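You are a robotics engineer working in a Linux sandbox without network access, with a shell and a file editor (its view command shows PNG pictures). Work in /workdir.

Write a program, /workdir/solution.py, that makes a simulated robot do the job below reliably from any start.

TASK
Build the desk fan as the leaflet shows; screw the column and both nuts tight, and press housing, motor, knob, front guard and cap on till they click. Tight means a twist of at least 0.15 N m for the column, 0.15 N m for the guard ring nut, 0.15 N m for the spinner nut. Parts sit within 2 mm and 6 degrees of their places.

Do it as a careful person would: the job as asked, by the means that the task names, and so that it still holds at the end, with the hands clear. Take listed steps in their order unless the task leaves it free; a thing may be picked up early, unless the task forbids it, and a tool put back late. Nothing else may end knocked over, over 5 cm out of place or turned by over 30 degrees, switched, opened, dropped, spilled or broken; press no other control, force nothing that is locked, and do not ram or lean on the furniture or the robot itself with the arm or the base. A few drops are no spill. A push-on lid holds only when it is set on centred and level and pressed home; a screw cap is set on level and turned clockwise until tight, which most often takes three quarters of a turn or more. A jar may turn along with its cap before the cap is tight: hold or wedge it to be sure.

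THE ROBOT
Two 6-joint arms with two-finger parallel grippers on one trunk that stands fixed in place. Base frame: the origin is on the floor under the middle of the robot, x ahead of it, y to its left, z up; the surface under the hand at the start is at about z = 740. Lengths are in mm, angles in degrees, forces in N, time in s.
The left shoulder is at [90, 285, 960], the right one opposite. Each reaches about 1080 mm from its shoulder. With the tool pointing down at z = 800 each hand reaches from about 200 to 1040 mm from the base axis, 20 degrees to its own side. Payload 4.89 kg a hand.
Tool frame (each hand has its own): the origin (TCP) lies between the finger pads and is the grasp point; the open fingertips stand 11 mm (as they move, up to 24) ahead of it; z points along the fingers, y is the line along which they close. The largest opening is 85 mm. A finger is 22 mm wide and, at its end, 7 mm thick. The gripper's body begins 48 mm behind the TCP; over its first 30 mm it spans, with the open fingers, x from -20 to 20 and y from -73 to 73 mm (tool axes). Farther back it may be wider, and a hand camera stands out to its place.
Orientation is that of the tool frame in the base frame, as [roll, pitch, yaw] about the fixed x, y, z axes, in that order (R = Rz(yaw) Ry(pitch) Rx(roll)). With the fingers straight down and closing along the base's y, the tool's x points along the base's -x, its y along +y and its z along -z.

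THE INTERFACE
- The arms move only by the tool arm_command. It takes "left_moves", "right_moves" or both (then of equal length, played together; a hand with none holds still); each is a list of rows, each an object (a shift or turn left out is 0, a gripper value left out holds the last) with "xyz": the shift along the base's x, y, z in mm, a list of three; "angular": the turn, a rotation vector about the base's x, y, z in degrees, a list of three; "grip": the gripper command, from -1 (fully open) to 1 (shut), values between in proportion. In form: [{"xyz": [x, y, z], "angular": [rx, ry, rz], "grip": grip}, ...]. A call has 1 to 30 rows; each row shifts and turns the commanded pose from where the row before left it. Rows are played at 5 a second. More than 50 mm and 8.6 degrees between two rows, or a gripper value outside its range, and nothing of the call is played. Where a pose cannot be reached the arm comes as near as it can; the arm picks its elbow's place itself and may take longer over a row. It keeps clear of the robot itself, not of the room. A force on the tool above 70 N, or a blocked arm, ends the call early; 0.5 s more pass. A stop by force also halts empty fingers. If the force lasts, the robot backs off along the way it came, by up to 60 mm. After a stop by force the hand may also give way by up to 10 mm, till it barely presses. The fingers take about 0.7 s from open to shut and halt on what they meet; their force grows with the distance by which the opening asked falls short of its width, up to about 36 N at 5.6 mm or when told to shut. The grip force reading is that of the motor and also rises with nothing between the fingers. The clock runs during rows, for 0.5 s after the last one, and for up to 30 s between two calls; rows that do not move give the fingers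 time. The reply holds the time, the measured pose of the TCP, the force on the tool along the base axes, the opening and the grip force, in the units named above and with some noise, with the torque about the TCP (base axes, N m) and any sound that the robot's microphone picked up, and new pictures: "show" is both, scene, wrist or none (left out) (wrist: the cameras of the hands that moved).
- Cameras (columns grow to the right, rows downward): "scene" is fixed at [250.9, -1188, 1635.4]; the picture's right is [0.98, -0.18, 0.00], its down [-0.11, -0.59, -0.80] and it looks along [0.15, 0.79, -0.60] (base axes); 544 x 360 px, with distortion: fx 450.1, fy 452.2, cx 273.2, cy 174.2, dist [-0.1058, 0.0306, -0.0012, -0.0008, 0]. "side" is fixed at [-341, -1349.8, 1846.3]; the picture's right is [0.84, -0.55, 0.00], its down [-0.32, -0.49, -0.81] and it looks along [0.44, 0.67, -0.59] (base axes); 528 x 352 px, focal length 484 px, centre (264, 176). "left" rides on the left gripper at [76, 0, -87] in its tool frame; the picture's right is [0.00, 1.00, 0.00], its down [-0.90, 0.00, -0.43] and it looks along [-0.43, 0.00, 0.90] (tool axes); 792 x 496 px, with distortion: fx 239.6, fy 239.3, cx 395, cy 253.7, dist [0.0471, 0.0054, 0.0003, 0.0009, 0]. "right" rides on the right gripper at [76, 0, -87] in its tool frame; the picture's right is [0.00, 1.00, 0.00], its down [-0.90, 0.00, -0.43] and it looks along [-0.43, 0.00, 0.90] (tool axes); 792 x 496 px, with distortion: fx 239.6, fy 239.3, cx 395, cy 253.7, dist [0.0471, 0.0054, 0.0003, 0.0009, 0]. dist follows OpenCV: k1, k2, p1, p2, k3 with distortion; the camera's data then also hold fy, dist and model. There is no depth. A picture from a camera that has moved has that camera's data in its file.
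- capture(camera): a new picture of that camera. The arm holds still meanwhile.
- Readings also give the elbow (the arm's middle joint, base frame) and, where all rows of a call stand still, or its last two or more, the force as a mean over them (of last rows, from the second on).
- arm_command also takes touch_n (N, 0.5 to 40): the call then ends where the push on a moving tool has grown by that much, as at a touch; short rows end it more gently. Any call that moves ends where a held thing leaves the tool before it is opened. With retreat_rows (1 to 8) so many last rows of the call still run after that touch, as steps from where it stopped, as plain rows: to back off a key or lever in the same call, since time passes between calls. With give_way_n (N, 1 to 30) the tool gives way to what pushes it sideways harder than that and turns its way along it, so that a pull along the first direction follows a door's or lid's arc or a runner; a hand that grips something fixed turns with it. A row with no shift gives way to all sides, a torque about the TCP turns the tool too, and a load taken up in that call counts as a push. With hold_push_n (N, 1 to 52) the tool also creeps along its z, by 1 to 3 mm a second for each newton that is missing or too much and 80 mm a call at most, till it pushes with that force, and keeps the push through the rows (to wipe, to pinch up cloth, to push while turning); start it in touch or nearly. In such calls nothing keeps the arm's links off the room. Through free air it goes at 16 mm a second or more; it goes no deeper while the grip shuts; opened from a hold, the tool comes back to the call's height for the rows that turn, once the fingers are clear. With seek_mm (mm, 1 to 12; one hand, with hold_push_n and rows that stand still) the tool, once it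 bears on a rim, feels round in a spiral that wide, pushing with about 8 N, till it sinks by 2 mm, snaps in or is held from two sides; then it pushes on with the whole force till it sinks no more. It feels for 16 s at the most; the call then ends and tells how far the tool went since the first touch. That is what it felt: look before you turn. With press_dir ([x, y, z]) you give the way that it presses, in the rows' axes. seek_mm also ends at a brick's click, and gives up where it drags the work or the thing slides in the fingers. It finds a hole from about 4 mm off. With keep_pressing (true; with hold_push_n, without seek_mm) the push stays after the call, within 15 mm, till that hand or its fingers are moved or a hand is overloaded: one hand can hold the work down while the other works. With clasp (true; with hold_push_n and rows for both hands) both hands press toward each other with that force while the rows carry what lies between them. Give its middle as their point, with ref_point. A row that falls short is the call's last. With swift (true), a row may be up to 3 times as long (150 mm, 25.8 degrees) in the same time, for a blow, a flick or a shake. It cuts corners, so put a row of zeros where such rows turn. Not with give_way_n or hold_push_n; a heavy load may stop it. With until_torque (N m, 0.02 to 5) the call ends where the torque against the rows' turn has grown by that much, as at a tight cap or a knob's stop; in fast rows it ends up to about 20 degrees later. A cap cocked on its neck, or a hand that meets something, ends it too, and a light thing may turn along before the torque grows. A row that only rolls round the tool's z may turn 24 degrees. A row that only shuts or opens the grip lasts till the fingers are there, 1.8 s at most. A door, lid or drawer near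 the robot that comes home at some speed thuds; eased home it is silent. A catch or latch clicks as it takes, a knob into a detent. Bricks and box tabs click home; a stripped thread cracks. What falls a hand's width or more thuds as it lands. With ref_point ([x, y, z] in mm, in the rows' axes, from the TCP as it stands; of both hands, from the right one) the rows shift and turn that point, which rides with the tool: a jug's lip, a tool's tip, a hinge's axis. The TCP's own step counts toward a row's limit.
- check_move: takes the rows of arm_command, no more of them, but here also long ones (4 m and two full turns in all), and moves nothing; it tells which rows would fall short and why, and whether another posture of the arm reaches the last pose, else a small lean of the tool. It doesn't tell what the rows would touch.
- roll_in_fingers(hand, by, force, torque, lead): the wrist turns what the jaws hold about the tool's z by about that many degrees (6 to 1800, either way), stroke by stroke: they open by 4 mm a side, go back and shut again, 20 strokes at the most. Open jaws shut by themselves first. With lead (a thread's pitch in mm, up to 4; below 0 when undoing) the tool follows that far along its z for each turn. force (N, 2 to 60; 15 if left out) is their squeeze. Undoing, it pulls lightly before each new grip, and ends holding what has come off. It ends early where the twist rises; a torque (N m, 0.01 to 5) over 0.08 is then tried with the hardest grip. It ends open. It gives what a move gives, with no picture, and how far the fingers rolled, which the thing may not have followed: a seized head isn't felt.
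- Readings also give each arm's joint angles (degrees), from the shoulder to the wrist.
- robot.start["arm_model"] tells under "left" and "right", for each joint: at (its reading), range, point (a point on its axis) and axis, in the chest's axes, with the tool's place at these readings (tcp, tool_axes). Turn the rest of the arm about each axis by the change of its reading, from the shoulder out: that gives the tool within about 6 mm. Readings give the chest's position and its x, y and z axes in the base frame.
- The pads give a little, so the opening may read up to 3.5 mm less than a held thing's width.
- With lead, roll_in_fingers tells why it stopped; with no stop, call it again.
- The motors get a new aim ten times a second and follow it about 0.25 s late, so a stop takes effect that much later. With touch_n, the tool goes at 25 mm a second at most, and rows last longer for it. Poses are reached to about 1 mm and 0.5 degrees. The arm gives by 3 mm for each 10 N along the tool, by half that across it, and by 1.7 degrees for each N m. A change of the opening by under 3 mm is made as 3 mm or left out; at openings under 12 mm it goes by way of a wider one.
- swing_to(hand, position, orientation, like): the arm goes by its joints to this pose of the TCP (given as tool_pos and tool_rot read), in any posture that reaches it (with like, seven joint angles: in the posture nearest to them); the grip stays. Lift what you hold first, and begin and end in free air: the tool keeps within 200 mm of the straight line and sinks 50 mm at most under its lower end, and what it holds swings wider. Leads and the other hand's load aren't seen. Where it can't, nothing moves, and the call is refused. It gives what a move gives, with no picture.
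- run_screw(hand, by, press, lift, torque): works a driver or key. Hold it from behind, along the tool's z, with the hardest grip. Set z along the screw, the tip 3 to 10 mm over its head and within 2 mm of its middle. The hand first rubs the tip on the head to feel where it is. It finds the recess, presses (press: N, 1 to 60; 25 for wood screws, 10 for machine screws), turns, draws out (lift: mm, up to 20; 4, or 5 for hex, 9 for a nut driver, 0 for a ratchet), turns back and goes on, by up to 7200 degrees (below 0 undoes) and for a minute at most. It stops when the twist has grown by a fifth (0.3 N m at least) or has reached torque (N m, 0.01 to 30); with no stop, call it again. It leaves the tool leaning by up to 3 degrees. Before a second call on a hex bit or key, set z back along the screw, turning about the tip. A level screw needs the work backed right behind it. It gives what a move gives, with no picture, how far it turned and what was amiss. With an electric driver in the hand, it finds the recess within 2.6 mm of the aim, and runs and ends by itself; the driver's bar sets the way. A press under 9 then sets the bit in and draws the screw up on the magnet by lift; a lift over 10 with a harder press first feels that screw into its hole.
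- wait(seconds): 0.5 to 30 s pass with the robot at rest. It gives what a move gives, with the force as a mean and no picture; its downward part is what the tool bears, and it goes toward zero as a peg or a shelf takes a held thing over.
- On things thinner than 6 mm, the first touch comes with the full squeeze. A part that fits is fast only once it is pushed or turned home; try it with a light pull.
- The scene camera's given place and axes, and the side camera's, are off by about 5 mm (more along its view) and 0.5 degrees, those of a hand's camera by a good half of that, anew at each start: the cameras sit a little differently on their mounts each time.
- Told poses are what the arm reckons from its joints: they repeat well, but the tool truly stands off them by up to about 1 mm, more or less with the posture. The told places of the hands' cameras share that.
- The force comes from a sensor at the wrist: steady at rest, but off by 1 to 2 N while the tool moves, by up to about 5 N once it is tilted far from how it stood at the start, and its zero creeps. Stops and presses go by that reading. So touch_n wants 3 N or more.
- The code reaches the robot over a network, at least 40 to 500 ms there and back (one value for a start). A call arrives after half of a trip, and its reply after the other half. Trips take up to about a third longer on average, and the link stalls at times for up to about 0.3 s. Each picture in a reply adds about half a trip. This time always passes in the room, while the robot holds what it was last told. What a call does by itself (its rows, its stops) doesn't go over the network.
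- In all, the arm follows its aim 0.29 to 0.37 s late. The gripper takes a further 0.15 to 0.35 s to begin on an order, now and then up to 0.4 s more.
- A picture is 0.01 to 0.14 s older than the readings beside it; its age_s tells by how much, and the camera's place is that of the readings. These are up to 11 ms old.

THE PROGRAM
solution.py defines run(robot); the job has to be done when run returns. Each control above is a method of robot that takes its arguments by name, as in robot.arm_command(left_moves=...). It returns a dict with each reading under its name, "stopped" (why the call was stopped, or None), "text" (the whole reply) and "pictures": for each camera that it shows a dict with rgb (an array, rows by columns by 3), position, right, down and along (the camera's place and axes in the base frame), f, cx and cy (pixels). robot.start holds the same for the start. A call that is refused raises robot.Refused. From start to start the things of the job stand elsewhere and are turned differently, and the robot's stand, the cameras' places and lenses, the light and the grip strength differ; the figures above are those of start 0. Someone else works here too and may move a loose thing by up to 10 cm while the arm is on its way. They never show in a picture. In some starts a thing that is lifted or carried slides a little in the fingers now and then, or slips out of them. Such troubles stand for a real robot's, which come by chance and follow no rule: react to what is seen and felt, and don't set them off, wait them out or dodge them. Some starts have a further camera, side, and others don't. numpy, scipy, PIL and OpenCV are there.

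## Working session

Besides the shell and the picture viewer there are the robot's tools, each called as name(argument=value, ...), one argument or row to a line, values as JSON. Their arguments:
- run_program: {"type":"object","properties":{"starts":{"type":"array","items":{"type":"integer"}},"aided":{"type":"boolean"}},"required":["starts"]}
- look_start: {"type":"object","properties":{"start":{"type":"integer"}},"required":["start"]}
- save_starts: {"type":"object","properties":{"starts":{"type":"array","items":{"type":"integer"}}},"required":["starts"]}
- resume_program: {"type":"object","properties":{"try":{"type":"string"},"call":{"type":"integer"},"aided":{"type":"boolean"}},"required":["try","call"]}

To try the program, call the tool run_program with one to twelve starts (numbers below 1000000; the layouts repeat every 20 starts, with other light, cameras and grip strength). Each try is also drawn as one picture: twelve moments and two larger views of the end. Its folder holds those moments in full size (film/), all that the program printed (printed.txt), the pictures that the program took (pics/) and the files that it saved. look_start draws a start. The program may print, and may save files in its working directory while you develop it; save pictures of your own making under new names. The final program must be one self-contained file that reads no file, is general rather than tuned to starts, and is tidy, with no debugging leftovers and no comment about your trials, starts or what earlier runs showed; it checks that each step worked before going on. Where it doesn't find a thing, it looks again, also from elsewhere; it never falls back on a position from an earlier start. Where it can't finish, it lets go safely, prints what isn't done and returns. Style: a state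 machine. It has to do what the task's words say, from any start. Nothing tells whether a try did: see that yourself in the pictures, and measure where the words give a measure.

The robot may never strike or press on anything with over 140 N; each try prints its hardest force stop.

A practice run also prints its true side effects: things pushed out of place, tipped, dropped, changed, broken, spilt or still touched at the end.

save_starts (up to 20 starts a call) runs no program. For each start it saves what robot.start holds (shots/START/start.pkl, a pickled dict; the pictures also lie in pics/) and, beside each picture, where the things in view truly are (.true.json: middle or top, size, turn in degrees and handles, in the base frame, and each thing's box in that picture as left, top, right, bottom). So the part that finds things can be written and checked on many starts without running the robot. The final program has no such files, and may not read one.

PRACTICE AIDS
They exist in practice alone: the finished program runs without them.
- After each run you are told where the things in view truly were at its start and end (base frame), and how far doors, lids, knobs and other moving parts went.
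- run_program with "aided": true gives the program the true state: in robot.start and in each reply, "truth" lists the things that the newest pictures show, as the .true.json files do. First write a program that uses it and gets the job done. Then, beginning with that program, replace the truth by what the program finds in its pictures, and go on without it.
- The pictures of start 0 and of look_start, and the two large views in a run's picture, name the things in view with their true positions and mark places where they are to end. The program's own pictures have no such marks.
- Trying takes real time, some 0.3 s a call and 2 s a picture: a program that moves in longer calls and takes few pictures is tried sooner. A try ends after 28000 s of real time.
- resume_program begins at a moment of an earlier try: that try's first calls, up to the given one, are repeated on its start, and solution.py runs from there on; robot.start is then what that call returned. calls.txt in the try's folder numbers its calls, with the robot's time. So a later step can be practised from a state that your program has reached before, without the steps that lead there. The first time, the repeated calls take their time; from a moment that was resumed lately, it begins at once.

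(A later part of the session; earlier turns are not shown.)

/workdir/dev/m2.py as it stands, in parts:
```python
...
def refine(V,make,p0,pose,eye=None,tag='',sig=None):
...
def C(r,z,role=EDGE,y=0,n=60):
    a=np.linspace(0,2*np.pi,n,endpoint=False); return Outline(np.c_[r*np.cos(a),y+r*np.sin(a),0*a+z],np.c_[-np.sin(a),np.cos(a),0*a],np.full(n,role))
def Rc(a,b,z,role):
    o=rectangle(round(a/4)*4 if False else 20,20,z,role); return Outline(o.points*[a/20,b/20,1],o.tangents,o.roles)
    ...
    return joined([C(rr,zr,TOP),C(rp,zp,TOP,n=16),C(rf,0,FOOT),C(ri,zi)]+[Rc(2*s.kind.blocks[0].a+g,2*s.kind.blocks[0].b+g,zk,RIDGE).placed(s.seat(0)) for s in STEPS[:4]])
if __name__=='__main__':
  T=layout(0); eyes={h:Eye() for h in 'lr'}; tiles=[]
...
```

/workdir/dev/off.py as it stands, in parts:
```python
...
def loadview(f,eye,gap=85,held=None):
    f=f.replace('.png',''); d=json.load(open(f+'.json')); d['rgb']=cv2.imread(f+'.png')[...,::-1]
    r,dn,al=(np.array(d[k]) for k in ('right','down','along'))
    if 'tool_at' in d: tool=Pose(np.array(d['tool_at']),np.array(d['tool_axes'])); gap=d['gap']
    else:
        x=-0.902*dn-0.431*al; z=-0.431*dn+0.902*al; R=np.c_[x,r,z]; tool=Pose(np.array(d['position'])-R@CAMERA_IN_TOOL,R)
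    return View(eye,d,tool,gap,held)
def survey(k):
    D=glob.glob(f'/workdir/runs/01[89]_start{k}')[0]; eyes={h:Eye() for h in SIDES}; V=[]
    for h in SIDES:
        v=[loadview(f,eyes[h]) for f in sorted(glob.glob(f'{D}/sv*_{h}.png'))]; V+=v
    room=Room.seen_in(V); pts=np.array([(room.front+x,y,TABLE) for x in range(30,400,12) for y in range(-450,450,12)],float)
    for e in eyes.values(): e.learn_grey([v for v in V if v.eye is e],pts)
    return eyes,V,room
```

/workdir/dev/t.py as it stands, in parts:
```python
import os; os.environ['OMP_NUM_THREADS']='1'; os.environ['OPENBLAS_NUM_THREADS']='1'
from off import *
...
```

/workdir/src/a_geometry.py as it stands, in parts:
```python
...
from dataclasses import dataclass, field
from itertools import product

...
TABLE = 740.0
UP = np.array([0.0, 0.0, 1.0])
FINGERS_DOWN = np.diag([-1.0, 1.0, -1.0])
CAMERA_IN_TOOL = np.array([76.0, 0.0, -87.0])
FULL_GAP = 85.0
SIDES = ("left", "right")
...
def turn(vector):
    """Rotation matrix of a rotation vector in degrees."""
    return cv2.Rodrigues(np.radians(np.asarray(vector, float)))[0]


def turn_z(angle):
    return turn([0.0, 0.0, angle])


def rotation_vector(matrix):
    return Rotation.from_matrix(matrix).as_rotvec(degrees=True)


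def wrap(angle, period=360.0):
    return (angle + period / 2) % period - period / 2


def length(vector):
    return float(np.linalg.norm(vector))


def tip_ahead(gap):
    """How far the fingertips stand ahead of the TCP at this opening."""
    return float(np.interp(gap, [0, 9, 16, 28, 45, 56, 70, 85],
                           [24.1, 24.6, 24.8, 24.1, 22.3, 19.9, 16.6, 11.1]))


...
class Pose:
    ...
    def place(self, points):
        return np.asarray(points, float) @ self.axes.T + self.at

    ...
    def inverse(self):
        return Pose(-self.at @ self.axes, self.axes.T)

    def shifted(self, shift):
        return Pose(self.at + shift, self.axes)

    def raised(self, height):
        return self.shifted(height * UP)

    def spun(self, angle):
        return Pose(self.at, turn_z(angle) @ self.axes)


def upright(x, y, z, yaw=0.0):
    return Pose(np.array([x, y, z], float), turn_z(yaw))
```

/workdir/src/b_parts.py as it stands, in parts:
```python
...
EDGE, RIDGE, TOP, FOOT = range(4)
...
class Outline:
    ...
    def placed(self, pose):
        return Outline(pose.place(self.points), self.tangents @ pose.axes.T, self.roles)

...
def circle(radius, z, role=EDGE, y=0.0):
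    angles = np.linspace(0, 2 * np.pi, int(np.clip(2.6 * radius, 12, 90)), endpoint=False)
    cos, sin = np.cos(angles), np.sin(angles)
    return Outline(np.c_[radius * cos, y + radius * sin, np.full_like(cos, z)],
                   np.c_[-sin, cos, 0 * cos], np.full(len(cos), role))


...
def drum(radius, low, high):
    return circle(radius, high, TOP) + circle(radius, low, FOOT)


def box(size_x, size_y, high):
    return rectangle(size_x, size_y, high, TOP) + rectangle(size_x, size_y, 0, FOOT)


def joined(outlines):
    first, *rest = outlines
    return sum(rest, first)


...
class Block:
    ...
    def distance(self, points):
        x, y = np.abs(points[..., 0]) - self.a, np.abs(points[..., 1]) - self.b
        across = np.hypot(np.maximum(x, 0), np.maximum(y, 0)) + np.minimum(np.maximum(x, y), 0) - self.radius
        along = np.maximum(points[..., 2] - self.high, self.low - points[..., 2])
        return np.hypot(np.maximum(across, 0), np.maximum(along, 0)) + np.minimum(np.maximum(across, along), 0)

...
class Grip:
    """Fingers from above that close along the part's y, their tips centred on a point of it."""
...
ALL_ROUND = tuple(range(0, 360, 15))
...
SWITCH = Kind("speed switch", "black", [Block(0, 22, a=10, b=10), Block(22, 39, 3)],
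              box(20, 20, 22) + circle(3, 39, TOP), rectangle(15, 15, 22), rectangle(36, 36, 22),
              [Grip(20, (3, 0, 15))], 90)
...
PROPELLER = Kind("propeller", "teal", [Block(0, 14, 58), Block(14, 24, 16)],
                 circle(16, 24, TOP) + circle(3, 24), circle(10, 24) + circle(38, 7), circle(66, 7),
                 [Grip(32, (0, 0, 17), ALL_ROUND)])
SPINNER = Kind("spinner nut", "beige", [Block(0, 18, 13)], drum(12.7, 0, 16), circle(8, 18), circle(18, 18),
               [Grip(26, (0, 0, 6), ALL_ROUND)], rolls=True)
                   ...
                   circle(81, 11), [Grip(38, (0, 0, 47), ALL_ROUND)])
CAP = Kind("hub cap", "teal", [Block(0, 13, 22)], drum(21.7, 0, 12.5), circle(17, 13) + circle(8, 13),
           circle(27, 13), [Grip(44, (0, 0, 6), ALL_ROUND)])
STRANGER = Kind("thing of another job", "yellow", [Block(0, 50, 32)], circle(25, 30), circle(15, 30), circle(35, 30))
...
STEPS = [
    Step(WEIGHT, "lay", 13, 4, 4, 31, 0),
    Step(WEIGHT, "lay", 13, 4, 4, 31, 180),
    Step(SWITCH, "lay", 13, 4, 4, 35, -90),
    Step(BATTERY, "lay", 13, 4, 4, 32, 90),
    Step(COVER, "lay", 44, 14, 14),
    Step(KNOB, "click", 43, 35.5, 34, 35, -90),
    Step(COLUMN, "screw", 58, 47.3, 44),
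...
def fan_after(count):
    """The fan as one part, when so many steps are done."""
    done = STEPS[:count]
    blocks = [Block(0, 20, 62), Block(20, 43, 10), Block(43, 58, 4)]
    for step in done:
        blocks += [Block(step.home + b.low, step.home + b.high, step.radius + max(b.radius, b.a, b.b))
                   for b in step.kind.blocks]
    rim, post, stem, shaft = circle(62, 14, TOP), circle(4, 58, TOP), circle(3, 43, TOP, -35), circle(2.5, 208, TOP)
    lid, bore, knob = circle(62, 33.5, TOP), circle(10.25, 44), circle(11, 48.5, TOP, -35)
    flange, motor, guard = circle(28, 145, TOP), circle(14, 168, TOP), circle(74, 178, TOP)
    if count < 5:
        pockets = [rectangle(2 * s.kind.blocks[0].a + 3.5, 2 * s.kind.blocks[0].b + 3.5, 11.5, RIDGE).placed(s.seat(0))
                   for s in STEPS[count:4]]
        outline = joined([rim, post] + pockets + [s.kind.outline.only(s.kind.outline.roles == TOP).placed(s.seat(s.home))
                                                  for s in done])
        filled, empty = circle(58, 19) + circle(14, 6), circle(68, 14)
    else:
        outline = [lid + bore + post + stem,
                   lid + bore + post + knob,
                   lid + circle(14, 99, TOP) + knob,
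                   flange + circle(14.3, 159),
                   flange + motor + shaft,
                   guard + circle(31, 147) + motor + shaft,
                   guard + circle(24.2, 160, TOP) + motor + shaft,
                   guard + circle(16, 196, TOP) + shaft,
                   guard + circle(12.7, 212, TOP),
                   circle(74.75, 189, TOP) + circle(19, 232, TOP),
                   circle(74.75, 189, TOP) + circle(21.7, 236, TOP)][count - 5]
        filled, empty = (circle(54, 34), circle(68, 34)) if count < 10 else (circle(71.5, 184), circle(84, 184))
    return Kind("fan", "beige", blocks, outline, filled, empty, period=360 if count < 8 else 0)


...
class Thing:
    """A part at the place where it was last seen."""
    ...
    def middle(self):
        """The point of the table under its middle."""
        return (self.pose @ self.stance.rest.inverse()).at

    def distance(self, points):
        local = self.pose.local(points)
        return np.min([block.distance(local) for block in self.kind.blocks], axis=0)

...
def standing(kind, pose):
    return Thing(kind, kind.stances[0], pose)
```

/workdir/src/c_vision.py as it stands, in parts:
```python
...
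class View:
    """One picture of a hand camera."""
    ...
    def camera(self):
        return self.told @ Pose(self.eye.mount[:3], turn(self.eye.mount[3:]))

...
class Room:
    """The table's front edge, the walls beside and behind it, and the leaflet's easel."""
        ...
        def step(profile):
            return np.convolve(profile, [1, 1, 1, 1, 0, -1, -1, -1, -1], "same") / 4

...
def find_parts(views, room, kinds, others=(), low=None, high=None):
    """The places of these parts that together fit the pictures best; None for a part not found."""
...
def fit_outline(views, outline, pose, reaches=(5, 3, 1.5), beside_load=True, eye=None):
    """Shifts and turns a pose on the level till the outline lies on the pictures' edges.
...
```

View /tmp/m.png

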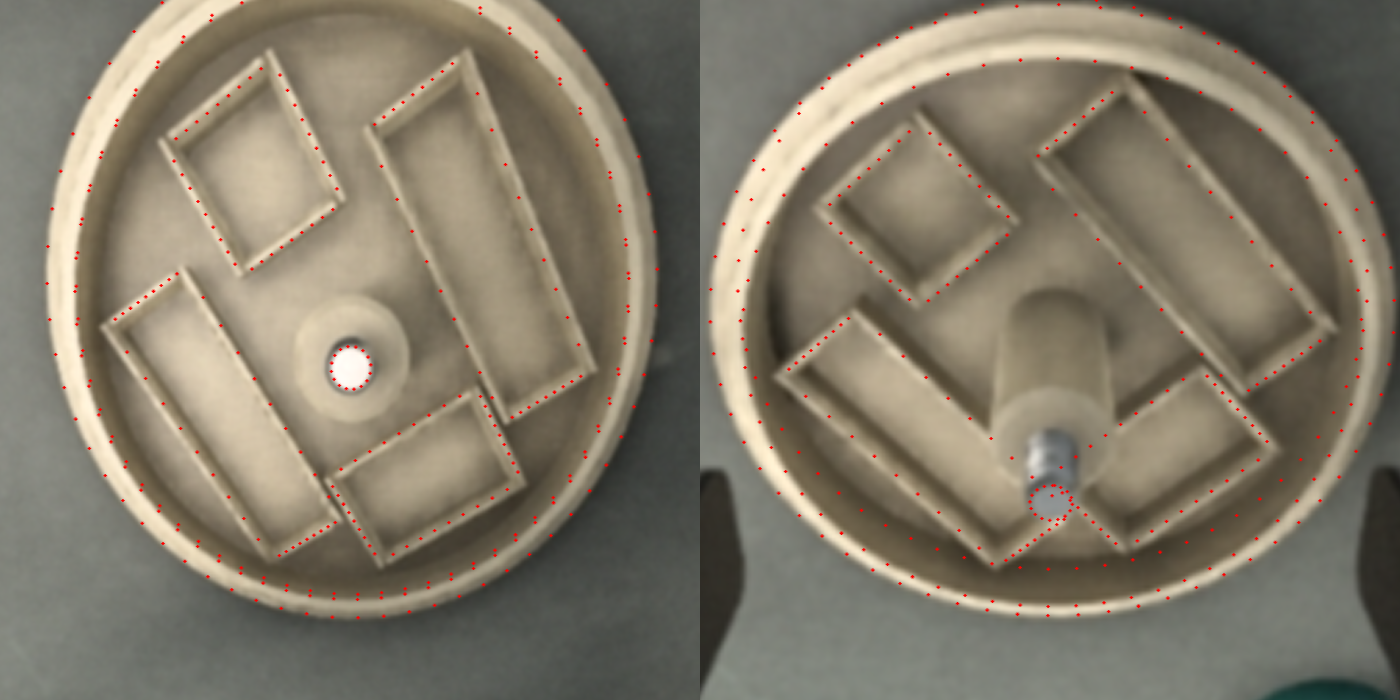

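```bash
cd /workdir; cat > /tmp/m3.py <<'E'
import sys; sys.path.insert(0,'/workdir/dev')
from m2 import *
def base2(a,b,c,g,zk):
    return joined([C(62,14,TOP),C(3.5,58,TOP,n=16),C(54.7,19.5)]+[Rc(2*s.kind.blocks[0].a+g,2*s.kind.blocks[0].b+g,zk,RIDGE).placed(upright(0,0,0,s.bearing)@upright(r,0,0)) for s,r in zip(STEPS[:4],(a,a,b,c))])
eyes={h:Eye() for h in 'lr'}
for h in 'lr':
    V=[loadview(f,eyes[h]) for f in sorted(glob.glob(f'runs/006_start0/{h}_desk_fan_base_?.png'))]
    fit_outline(V,BASE.outline,upright(450,-33,740,-89),(8,5,3,2,1.5),eye=eyes[h])
    o=refine(V,base2,[31,35,32,4,12],upright(450,-33+(h=='r'),740,-89),eyes[h],h)
E
python3 /tmp/m3.py | tail -2; grep -h ">>" runs/0*/printed.txt | sed 's/[0-9.-]\+/N/g' | sort | uniq -c | sort -rn | head -30 | cut -c1-260; grep -h STOP runs/0*/printed.txt | sort | uniq | head
```

```text
l [32.   35.96 32.93  4.23 12.41] [-0.04  0.49 -0.    0.89 -0.84 -4.72 -0.44  0.17 -0.06] 0.15
r [32.06 36.07 33.02  4.17 12.25] [-0.34  0.59 -0.12  1.51  1.61 -7.13  0.15 -0.01 -0.16] 0.19
      8       >> stopped in row N (left hand): the force on the tool changed by as much as was asked; the commanded pose now lies on the row's line, as far along as the tool got
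      7       >> stopped in row N (right hand): the force on the tool changed by as much as was asked; the commanded pose now lies on the row's line, as far along as the tool got
      5       >> heard: snap
      4       >> stopped in row N (left hand): the torque grew by the amount asked; the commanded pose is now the measured one
      3       >> the left tool went since the first touch: [N, N, N]
      3       >> strokes: N
      3       >> fingers rolled: N
      2       >> stopped in row N (left hand): it sank and bears again, or is held from two sides; the commanded pose is now the measured one
      1       >> the right tool went since the first touch: [N, N, N]
      1       >> stopped in row N (right hand): the torque grew by the amount asked; the commanded pose is now the measured one
      1       >> right hand out of reach, approached as far as the arm can: row N (row N: joint N at its end (N is at the shoulder); short by N mm and N degrees)
STOP stopped in row 12 (right hand): the held thing left the tool; the commanded pose is now the measured one
STOP stopped in row 13 (left hand): the arm was blocked (forearm on something outside); the commanded pose is now the measured one
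STOP stopped in row 4 (left hand): the arm was blocked; the commanded pose is now the measured one
STOP stopped in row 5 (right hand): the force on the tool changed by as much as was asked; the commanded pose now lies on the row's line, as far along as the tool got
STOP stopped in row 6 (left hand): the arm was blocked; the commanded pose is now the measured one
```

```bash
cd /workdir; python3 - <<'E'
s=open('src/b_parts.py').read()
s=s.replace('4, 4, 31, 0)','4, 4, 32, 0)').replace('4, 4, 31, 180)','4, 4, 32, 180)').replace('4, 4, 35, -90)','4, 4, 36, -90)').replace('4, 4, 32, 90)','4, 4, 33, 90)').replace('34, 35, -90)','34, 36, -90)')
s=s.replace('y=-35','y=-36').replace('TOP, -35','TOP, -36').replace('+ 3.5, 2 * s.kind.blocks[0].b + 3.5, 11.5','+ 4.2, 2 * s.kind.blocks[0].b + 4.2, 12.2')
s=s.replace('rim, post, stem, shaft = circle(62, 14, TOP), circle(4, 58, TOP), circle(3, 43, TOP, -36), circle(2.5, 208, TOP)','rim = circle(62, 14, TOP) + circle(54.7, 19.5)\n    post, stem, shaft = circle(3.5, 58, TOP), circle(2.5, 43, TOP, -36), circle(2.5, 208, TOP)')
s=s.replace('box(20, 20, 22) + circle(3, 39, TOP)','box(20, 20, 21)').replace('circle(16, 24, TOP) + circle(3, 24)','circle(15.5, 24, TOP) + circle(3, 24)').replace('circle(16, 196, TOP)','circle(15.5, 196, TOP)').replace('drum(12.7, 0, 16)','drum(13, 0, 14)').replace('circle(12.7, 212, TOP)','circle(13, 210, TOP)').replace('drum(21.7, 0, 12.5)','drum(21.9, 0, 11.5)').replace('circle(21.7, 236, TOP)','circle(21.9, 235, TOP)')
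open('src/b_parts.py','w').write(s)
E
cat > src/d_arm.py <<'E'
# ---------------------------------------------------------------- the arms

class Setback(Exception):
    """Something did not go as it was meant to."""


@dataclass
class Load:
    """The part in a hand."""
    kind: Kind
    held: Pose              # in the tool's frame
    width: float


def hand_balls(gap):
    """Balls (x, y, z, radius in the tool's frame) that cover the gripper and its camera."""
    tip, inner = tip_ahead(gap), gap / 2
    balls = []
    for s in (-1, 1):
        balls += [(x, s * (inner + 3.5), tip - 3.5, 3.5) for x in (-8, 0, 8)]
        balls += [(x, s * (inner + 6.3), tip - back, 6.3) for x in (-5.5, 5.5) for back in (12, 22, 32)]
        balls += [(x, s * (inner + 15), tip - 50, 14) for x in (-5, 5)]
        balls += [(0, s * (30 + 0.27 * gap), -64, 22), (0, s * 20, -70, 24)]
        balls += [(82, s * 14, -100, 30)]
    balls += [(0, 0, z, 46) for z in (-105, -140, -175)] + [(48, 0, -125, 30)]
    return np.array(balls, float)


class Arm:
    """One arm: its readings, its kinematics, and its moves."""

    def __init__(self, robot, side):
        self.robot, self.side, self.eye, self.load = robot, side, Eye(), None
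        model = robot.start["arm_model"][side]
        chest = Pose(np.array(robot.start["chest position"], float), np.array(robot.start["chest axes"], float).T)
        self.used = [k for k, (low, high) in enumerate(model["range"]) if high > low]
        self.zero, self.range, points, axes = (np.array(model[k], float)[self.used]
                                               for k in ("at", "range", "point", "axis"))
        self.points, self.axes = chest.place(points), axes @ chest.axes.T
        self.axes /= np.linalg.norm(self.axes, axis=1, keepdims=True)
        self.read(robot.start)
        self.home = self.pose

    def read(self, reply):
        self.pose = Pose(np.array(reply[self.side + "_tool_pos"], float),
                         Rotation.from_euler("xyz", reply[self.side + "_tool_rot"], degrees=True).as_matrix())
        self.joints = np.array(reply[self.side + "_joint angles"], float)[self.used]
        self.force = np.array(reply[self.side + "_force"], float)
        self.torque = np.array(reply[self.side + "_wrist_torque"], float)
        self.gap = float(reply[self.side + "_finger_gap"])

    # -- kinematics

    def chain(self, joints):
        """A point on each joint's axis, the axes, and the tool's pose."""
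        at, axes, pivots, directions = np.zeros(3), np.eye(3), [], []
        for point, axis, change in zip(self.points, self.axes, joints - self.zero):
            pivots.append(at + axes @ point)
            directions.append(axes @ axis)
            axes = axes @ turn(axis * change)
            at = pivots[-1] - axes @ point
        return np.array(pivots), np.array(directions), Pose(at, axes) @ self.home

    def solve(self, pose, near=None):
        """Joint angles for a pose of the tool, well inside their ranges, or None."""
        joints = (self.joints if near is None else near).copy()
        for _ in range(30):
            pivots, axes, tool = self.chain(joints)
            miss = np.r_[pose.at - tool.at, 200 * np.radians(rotation_vector(pose.axes @ tool.axes.T))]
            if length(miss) < 0.2:
                joints[5] = wrap(joints[5])
                inside = (joints > self.range[:, 0] + (4, 4, 10, 4, 4, 6)) & (joints < self.range[:, 1] - 6)
                return joints if inside.all() and length(pivots[4] - pivots[1]) > 175 else None
            rates = np.c_[np.cross(axes, tool.at - pivots), 200 * axes]
            change = np.degrees(np.linalg.solve(rates @ rates.T + 25 * np.eye(6), rates @ miss))
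            joints += change * min(1, 25 / np.abs(change[:5]).max())
        return None

    def link_balls(self, joints):
        """Balls (x, y, z, radius) that cover the arm up to the wrist, and the tool's pose."""
        pivots, axes, tool = self.chain(joints)
        elbow = pivots[2] + axes[1] * ((pivots[1] - pivots[2]) @ axes[1])
        wrist = pivots[4] + axes[4] * ((pivots[5] - pivots[4]) @ axes[4])
        links = [(pivots[1], elbow, 7, 65), (pivots[2], pivots[3], 8, 60), (pivots[4], wrist, 3, 62)]
        return np.vstack([np.c_[np.linspace(a, b, count), np.full(count, radius)]
                          for a, b, count, radius in links]), tool

    # -- moves

    def send(self, rows, **options):
        """Plays rows. Gives the last reply; a stop that the options do not ask for is a setback."""
        for first in range(0, len(rows), 30):
            last = first + 30 >= len(rows)
            extras = {key: value for key, value in options.items() if last or key != "show"}
            reply = self.robot.arm_command(**{self.side + "_moves": rows[first:first + 30]}, **extras)
            self.read(reply)
            if reply["stopped"]:
                break
        stopped = reply["stopped"] or ""
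        if self.load and ("left the tool" in stopped or self.gap < max(self.load.width - 5, 2.5)):
            name, self.load = self.load.kind.name, None
            raise Setback(f"the {name} slipped out of the fingers")
        if stopped and ("blocked" in stopped or not options.keys() & {"touch_n", "until_torque", "seek_mm"}):
            raise Setback(stopped)
        return reply

    def follow(self, poses, step=35.0, **options):
        """Moves straight from pose to pose; gives whether it got to the last."""
        rows = []
        for start, end in zip([self.pose, *poses], poses):
            shift, spin = end.at - start.at, rotation_vector(end.axes @ start.axes.T)
            count = int(np.ceil(max(length(shift) / step, length(spin) / 8, 1e-3)))
            rows += [{"xyz": (shift / count).tolist(), "angular": (spin / count).tolist()}] * count
        return not self.send(rows, **options)["stopped"]

    def settle(self, pose, within=0.35):
        """Takes out what a move has left between the tool and the pose."""
        for _ in range(4):
            miss = pose.at - self.pose.at
            spin = rotation_vector(pose.axes @ self.pose.axes.T)
            if length(miss[:2]) < within and abs(miss[2]) < 3 * within and length(spin) < within:
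                return
            if length(miss) > 25 or length(spin) > 6:
                break
            self.send([{"xyz": miss.tolist(), "angular": spin.tolist()}, {}])
        if length(pose.at - self.pose.at) > 2 + within:
            raise Setback("the arm does not get to its place")

    def open(self, gap):
        self.load = None
        self.send([{"grip": float(np.clip(1 - 2 * gap / FULL_GAP, -1, 1))}])

    def shut_on(self, load):
        self.send([{"grip": 1.0}])
        if not max(load.width - 4, 3) < self.gap < load.width + 2:
            raise Setback(f"the fingers did not close on the {load.kind.name}")
        self.load = load

    def unload(self):
        """Rises till the tool no longer presses."""
        for _ in range(5):
            if self.force[2] < 2:
                return
            self.send([{"xyz": [0, 0, self.force[2] / 3.2]}, {}, {}])

    def look(self):
        picture = self.send([{}], show="wrist")["pictures"][self.side]
        held = self.load.held.place(self.load.kind.hull) if self.load else None
        return View(self.eye, picture, self.pose, self.gap, held)


E
cat > src/e_plan.py <<'E'
# ---------------------------------------------------------------- planning

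def fingers_down(at, yaw, tilt=0.0):
    """A pose of the tool that points down, tilted about the line along which the fingers close."""
    return Pose(np.array(at, float), turn_z(yaw) @ FINGERS_DOWN @ turn([0, tilt, 0]))


def gripping(tips, width, spin, tilt=0.0):
    """The tool's pose in a part's frame, with the fingertips centred on tips."""
    return upright(0, 0, 0, spin) @ fingers_down(tips, 0, tilt) @ Pose(-tip_ahead(width) * UP, np.eye(3))


def backed_off(pose, distance):
    return pose.shifted(-distance * pose.axes[:, 2])


@dataclass
class Plan:
    """How an arm takes a part, and how it puts it into the fan or onto another place of the table."""
    arm: Arm
    thing: Thing
    load: Load
    gap: float              # the opening on the way to the part
    pick: Pose              # of the tool
    put: Pose               # of the tool
    aside: Thing = None     # the part at that other place


class Bench:
    """What is known to be where, and the ways of the arms between it all."""

    def __init__(self, arms):
        self.arms, self.room, self.fan, self.loose = arms, None, None, []

    def things(self, without=()):
        known = [self.fan, *self.loose, *(self.room.strangers if self.room else [])]
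        return [thing for thing in known if thing is not None and thing not in without]

    # -- clearance

    def clearance(self, balls, without=()):
        """The least distance of the balls from the table, the room and the things."""
        points, radii = balls[:, :3], balls[:, 3]
        if self.room is None:
            return (points[:, 2] - radii).min() - TABLE - 200
        least = (np.minimum(points[:, 2] - TABLE, self.room.distance(points) - 8) - radii).min()
        for thing in self.things(without):
            near = np.linalg.norm(points - thing.pose.at, axis=1) < radii + thing.kind.reach + thing.kind.height + 30
            if near.any():
                least = min(least, (thing.distance(points[near]) - radii[near]).min())
        return least

    @staticmethod
    def hand(tools, gap, load=None):
        balls = hand_balls(gap)
        if load:
            balls = np.vstack([balls, np.c_[load.held.place(load.kind.hull), np.zeros(len(load.kind.hull))]])
        return np.vstack([np.c_[tool.place(balls[:, :3]), balls[:, 3]] for tool in tools])

    def way_is_free(self, arm, postures, gap, margin, load=None, without=(), alone=False):
        """Whether the arm keeps clear in these postures; alone leaves out the other arm."""
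        links, tools = zip(*map(arm.link_balls, postures))
        links, hand = np.vstack(links), self.hand(tools, gap, load)
        if self.clearance(links) < 0 or self.clearance(hand, without) < margin:
            return False
        if alone:
            return True
        other = next(other for other in self.arms if other is not arm)
        theirs = np.vstack([other.link_balls(other.joints)[0], self.hand([other.pose], other.gap)])
        mine = np.vstack([links, hand[hand[:, 3] > 20]])
        return (np.linalg.norm(mine[:, None, :3] - theirs[:, :3], axis=-1) - mine[:, 3:] - theirs[:, 3]).min() > 15

    def can_reach(self, arm, tools, gap, margin, without=()):
        postures = [arm.solve(tools[0])]
        for tool in tools[1:]:
            postures.append(None if postures[-1] is None else arm.solve(tool, postures[-1]))
        return (all(posture is not None for posture in postures)
                and self.way_is_free(arm, postures, gap, margin, without=without, alone=True))

    # -- ways

    def route(self, arm, goal, gap):
        """Poses up, across and down to the goal, as low as is free."""
        def column(pose, joints):
            postures = [joints]
            while postures[-1] is not None and len(postures) < 11:
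                postures.append(arm.solve(pose.raised(30 * len(postures)), postures[-1]))
            return [posture for posture in postures if posture is not None]

        ups, downs = column(arm.pose, arm.joints), column(goal, arm.solve(goal))
        for up, down in sorted(product(range(len(ups)), range(len(downs))), key=lambda pair: sum(pair) + max(pair)):
            start, end = ups[up], downs[down]
            span = length(goal.raised(30 * down).at - arm.pose.raised(30 * up).at)
            across = np.linspace(start, end, int(max(span / 25, np.abs(end - start).max() / 8)) + 2)
            if (self.way_is_free(arm, across[::3], gap, 12, arm.load) and self.way_is_free(arm, across, gap, 12, arm.load)
                    and self.way_is_free(arm, downs[:down + 1], gap, 0)):
                return [arm.pose.raised(30 * up), *(arm.chain(joints)[2] for joints in across[1:-1]),
                        goal.raised(30 * down), goal]
        raise Setback("there is no free way")

    def outlooks(self, arm, spot, yaw, height=150.0):
        """Poses from which the arm's camera sees the spot: straight down at first, else aslant."""
        yaws = yaw + np.array(sorted(range(-180, 180, 20), key=abs))
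        for tilt, rise in ((0, 0), (0, 35), (0, 80), (20, 20), (40, 30), (0, 150), (40, 110)):
            for angle, sign in product(yaws, (1, -1) if tilt else (1,)):
                axes = fingers_down(spot, angle, sign * tilt).axes
                pose = Pose(spot - axes @ (CAMERA_IN_TOOL + (height + rise) * UP), axes)
                if (self.clearance(self.hand([pose], arm.gap, arm.load)) > 14
                        and self.can_reach(arm, [pose], arm.gap, 14)):
                    yield pose

    # -- grasps

    def grasps(self, thing, choices):
        """The free ones of the choices (grip, tool's pose on the part, cost), as (cost, load, gap, pick)."""
        period = thing.stance.period if thing.stance.name == "upright" else 0
        found = []
        for alike, (grip, on_part, cost) in product(np.arange(0, 360, period or 360), choices):
            pick = thing.pose @ upright(0, 0, 0, alike) @ on_part
            for extra in (16, 9):
                gap = min(grip.width + extra, FULL_GAP)
                balls = self.hand([backed_off(pick, back) for back in (0, 20, 40)], gap)
                if (balls[:, 2] - balls[:, 3]).min() > TABLE + 0.5:
                    free = self.clearance(balls + (0, 0, 12, 0) * (balls[:, 2:3] < TABLE + 14), [thing])
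                    if free > 2:
                        found.append((cost + 2 * (16 - extra) + 3 * max(10 - free, 0),
                                      Load(thing.kind, on_part.inverse(), grip.width), gap, pick))
                        break
        return found

    def reachable(self, grasps, thing, arms):
        """The grasps that one of the arms can make, the best first."""
        def cost(option):
            arm, (base, _, _, pick) = option
            swing = length(rotation_vector(pick.axes @ arm.pose.axes.T))
            return base + swing / 30 + 40 * arms.index(arm)

        arms = [arm for arm in arms if length((thing.middle - arm.points[0])[:2]) < 1080]
        for arm, (_, load, gap, pick) in sorted(product(arms, grasps), key=cost):
            if self.can_reach(arm, [pick, backed_off(pick, 45)], gap, -2, [thing]):
                yield arm, load, gap, pick

    def seat_for(self, arm, load, step, near):
        """The tool's pose that puts the load into its seat, turned as little as need be from near."""
        seat = self.fan.pose @ step.seat(step.home)
        spins = (0,) if step.kind.period else ALL_ROUND
        options = [seat.spun(spin) @ load.held.inverse() for spin in spins]
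        for put in sorted(options, key=lambda put: length(rotation_vector(put.axes @ near.axes.T))):
            above = put.raised(step.entry - step.home + 30)
            if (self.clearance(self.hand([put.raised(10), above], load.width + 10), [self.fan]) > 4
                    and self.can_reach(arm, [put.raised(10), above], load.width + 10, 4, [self.fan])):
                return put
        return None

    def spot_for(self, arm, load, stance, near, without):
        """The load on a free and handy place of the table near a point, or None."""
        spots = np.array(list(product(np.arange(40, 460, 20) + self.room.front, np.arange(-480, 481, 20), [TABLE + 10])))
        free = np.min([self.room.distance(spots) - 50, spots[:, 0] - self.room.front + 25,
                       np.linalg.norm((spots - self.fan.middle)[:, :2], axis=1) - 150]
                      + [np.linalg.norm((spots - thing.middle)[:, :2], axis=1)
                         - max(thing.kind.reach, thing.kind.height * 0.75) for thing in self.things(without)], axis=0)
        free -= max(load.kind.reach, load.kind.height * 0.75 * (stance.name != "upright"))
        reach = np.linalg.norm((spots - arm.points[0])[:, :2], axis=1)
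        cost = np.linalg.norm(spots - near, axis=1) - 12 * np.minimum(free, 50)
        usable = np.flatnonzero((free > 12) & (reach > 380) & (reach < 760))
        for k in usable[np.argsort(cost[usable])][:12]:
            options = [upright(*spots[k, :2], TABLE, yaw) @ stance.rest for yaw in range(0, 360, 30)]
            puts = [(pose, pose @ load.held.inverse()) for pose in options]
            outward = (spots[k] - arm.points[0]) * (1, 1, 0)
            for pose, put in sorted(puts, key=lambda pair: length(rotation_vector(pair[1].axes @ arm.pose.axes.T))
                                    - 0.3 * pair[1].axes[:, 2] @ outward):
                tools = [put.raised(8), backed_off(put, 50), put.raised(40)]
                if (self.clearance(self.hand(tools, load.width + 14), without) > 6
                        and self.can_reach(arm, tools, load.width + 14, 6, without)):
                    return Thing(load.kind, stance, pose)
        return None

    def plans(self, thing, step, arms):
        """Ways to get the part into the fan, or else to a place or a stance from which that works."""
        kind = thing.kind
        if thing.stance.name == "upright":
            grip = kind.grips[0]
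            fitting = [(grip, gripping(grip.tips, grip.width, spin) @ upright(0, 0, 0, flip), 0)
                       for spin in (grip.spins if len(grip.spins) > 2 else (0,)) for flip in (0, 180)]
            for arm, load, gap, pick in self.reachable(self.grasps(thing, fitting), thing, arms):
                put = self.seat_for(arm, load, step, pick)
                if put:
                    yield Plan(arm, thing, load, gap, pick, put)
            moves = [(thing.stance, [
                (grip, gripping(np.add(grip.tips, (0, 0, 11 * np.sin(np.radians(abs(tilt))))), grip.width, spin, tilt),
                 abs(tilt)) for grip in kind.grips for spin in grip.spins for tilt in (0, -15, 15, -28, 28, -40, 40)])]
        else:
            body = kind.blocks[0]
            grip = Grip(2 * body.radius, ())

            def aslant(lean, along, cost):
                past = min(6, body.radius - 2 - 11 * abs(np.cos(np.radians(lean))))
                on_part = gripping((past, 0, along), grip.width, 0, lean)
                return [(grip, on_part @ upright(0, 0, 0, flip), cost) for flip in (0, 180)]

            high = max(0.65 * body.high, 10)
            moves = [(kind.stances[0], aslant(-38, high, 0) + aslant(-45, high, 5) + aslant(-52, high, 12)),
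                     (thing.stance, [choice for lean in (0, -20, 20, -35, 35)
                                     for choice in aslant(-90 + lean, body.high / 2, abs(lean))])]
        for stance, choices in moves:
            for arm, load, gap, pick in islice(self.reachable(self.grasps(thing, choices), thing, arms), 6):
                aside = self.spot_for(arm, load, stance, thing.middle, [thing])
                if aside:
                    yield Plan(arm, thing, load, gap, pick, aside.pose @ load.held.inverse(), aside)


E
sed -i 's/from itertools import product/from itertools import islice, product/' src/a_geometry.py
cat > dev/pl.py <<'E'
import os; os.environ['OMP_NUM_THREADS']='1'; os.environ['OPENBLAS_NUM_THREADS']='1'
from off import *
from multiprocessing import Pool
cv2.setNumThreads(1)
class R: pass
def bench(k):
    r=R(); r.start=pickle.load(open(f'/workdir/shots/{k}/start.pkl','rb')); arms=[Arm(r,h) for h in SIDES]; B=Bench(arms)
    f=f'/tmp/found{k}.pkl'
    if not os.path.exists(f):
        eyes,V,room=survey(k); F=find_parts(V,room,KINDS); pickle.dump((room.front,room.left,room.easel,[s.pose for s in room.strangers],[(t.kind.stances.index(t.stance),t.pose) for t in F]),open(f,'wb'))
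    a,b,c,d,F=pickle.load(open(f,'rb')); B.room=Room(a,b,c,220.,[standing(STRANGER,p) for p in d])
    F=[Thing(kd,kd.stances[i],p) for kd,(i,p) in zip(KINDS,F)]; B.fan=F[0]; B.loose=F[1:]; return B
def one(k):
    B=bench(k); o=f'{k}:'; t0=time.time(); worst=0
    for i,st in enumerate(STEPS):
        B.fan=standing(fan_after(i),B.fan.pose); th=B.loose[0]; o+=f' {th.kind.name.split()[-1][:3]}='
        for n in range(4):
            arms=sorted(B.arms,key=lambda a:abs(a.points[0][1]-th.middle[1])); t=time.time()
            p=next(B.plans(th,st,arms),None); worst=max(worst,time.time()-t)
            if p is None: o+='NONE!!'; break
            tl=np.degrees(np.arccos(min(1,-p.pick.axes[2,2]))); o+=p.arm.side[0].upper()+(f'{tl:.0f}' if tl>1 else '')+('n' if p.gap<p.load.width+15 else '')
            if next(B.outlooks(p.arm,th.middle+[0,0,th.kind.height*0+20],0),None) is None: o+='(nolook)'
            if not p.aside: break
            o+='>'; th=B.loose[0]=p.aside
        B.loose.pop(0)
    return o+f' {time.time()-t0:.0f}s worst {worst:.1f}'
if __name__=='__main__':
  with Pool(2) as p:
    for o in p.imap(one,[int(a) for a in sys.argv[1:]] or range(20)): print(o,flush=True)
E
timeout 550 python3 dev/pl.py
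```

```text
0: wei=R wei=R swi=L pac=L cov=L kno=L col=R45>R hou=R mot=R52>R gua=L nut=R pro=R nut=L gua=R cap=R15>R 1s worst 0.5
1: wei=R wei=L swi=L pac=L cov=L kno=L15>L col=L hou=R mot=R gua=L nut=R pro=R nut=R gua=R cap=R15>R 2s worst 1.0
2: wei=L wei=L swi=L pac=L cov=L kno=L col=L45>L hou=R mot=R gua=L nut=R pro=R nut=R gua=R cap=R15>R 1s worst 0.5
3: wei=L wei=L>L swi=L pac=L cov=L kno=R col=L>R45>L hou=R mot=R gua=L nut=R pro=R nut=R gua=R cap=L15>L 1s worst 0.4
4: wei=L wei=L swi=L pac=L cov=L kno=R col=L52>L hou=R mot=R gua=L nut=R pro=R nut=R gua=R cap=R15>R 1s worst 0.5
5: wei=L wei=L swi=R pac=L cov=L kno=R col=L>L45>L hou=R mot=R52>R gua=L nut=R pro=R nut=R gua=R cap=R 1s worst 0.2
6: wei=L wei=R swi=L pac=L cov=L kno=R col=L hou=R mot=R52>R gua=L nut=R pro=R nut=R gua=R cap=R15>R 1s worst 0.6
7: wei=L wei=L swi=L pac=L15>L15>L15>L15> cov=L kno=L col=L45>L hou=R mot=R gua=L nut=R pro=R nut=R gua=R cap=R 1s worst 0.1
8: wei=L wei=L swi=L pac=Ln cov=L kno=L col=L hou=L mot=R gua=L nut=R pro=R nut=R gua=R cap=R15>R 1s worst 0.5
9: wei=L wei=R swi=L pac=L cov=L kno=R15>R col=L52>L hou=R mot=R45>R gua=L nut=R pro=R nut=R gua=R cap=R 1s worst 0.7
10: wei=L15>L15>L15>L15> wei=L swi=L pac=L cov=L kno=L col=L45>L hou=R mot=R gua=L nut=R pro=R nut=R gua=R cap=R15>R 1s worst 0.5
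11: wei=R wei=L15>L swi=L pac=L cov=L kno=L col=L hou=R mot=R gua=L nut=R pro=R nut=R gua=R cap=R15>R 1s worst 0.6
12: wei=L wei=L swi=L pac=L cov=L kno=R col=L hou=R mot=R gua=L nut=R pro=R nut=R gua=R cap=R 0s worst 0.0
13: wei=L15>L15>L15>L15> wei=L15>L15>L15>L15> swi=L pac=R cov=L kno=R col=L hou=R mot=R gua=L nut=R pro=R nut=R gua=R cap=R 1s worst 0.1
14: wei=L wei=L swi=L pac=L cov=L kno=L col=L45>L hou=R mot=R gua=L nut=R pro=R nut=R gua=R cap=L15>L 1s worst 0.3
15: wei=L wei=L swi=R pac=L cov=L kno=L col=R45>L hou=R mot=R gua=L nut=R pro=R nut=L gua=R cap=R15>R 1s worst 0.5
16: wei=L wei=L swi=L pac=L cov=L kno=L col=L45>L hou=R mot=R gua=L nut=R pro=R nut=R gua=R cap=L 1s worst 0.1
17: wei=L wei=R swi=L pac=L cov=L kno=L col=L hou=R mot=R45>R gua=L nut=R pro=R nut=R gua=R cap=R15>R 1s worst 0.5
18: wei=L wei=L swi=L15>L15>L15>L15> pac=L cov=L kno=R col=L>L52>L hou=R mot=R52>R gua=L nut=R pro=R nut=R gua=R cap=R 1s worst 0.1
19: wei=L wei=L swi=L pac=L cov=L kno=R col=L45>L hou=R mot=R52>R gua=L nut=R pro=R nut=R gua=R cap=R 0s worst 0.0
```

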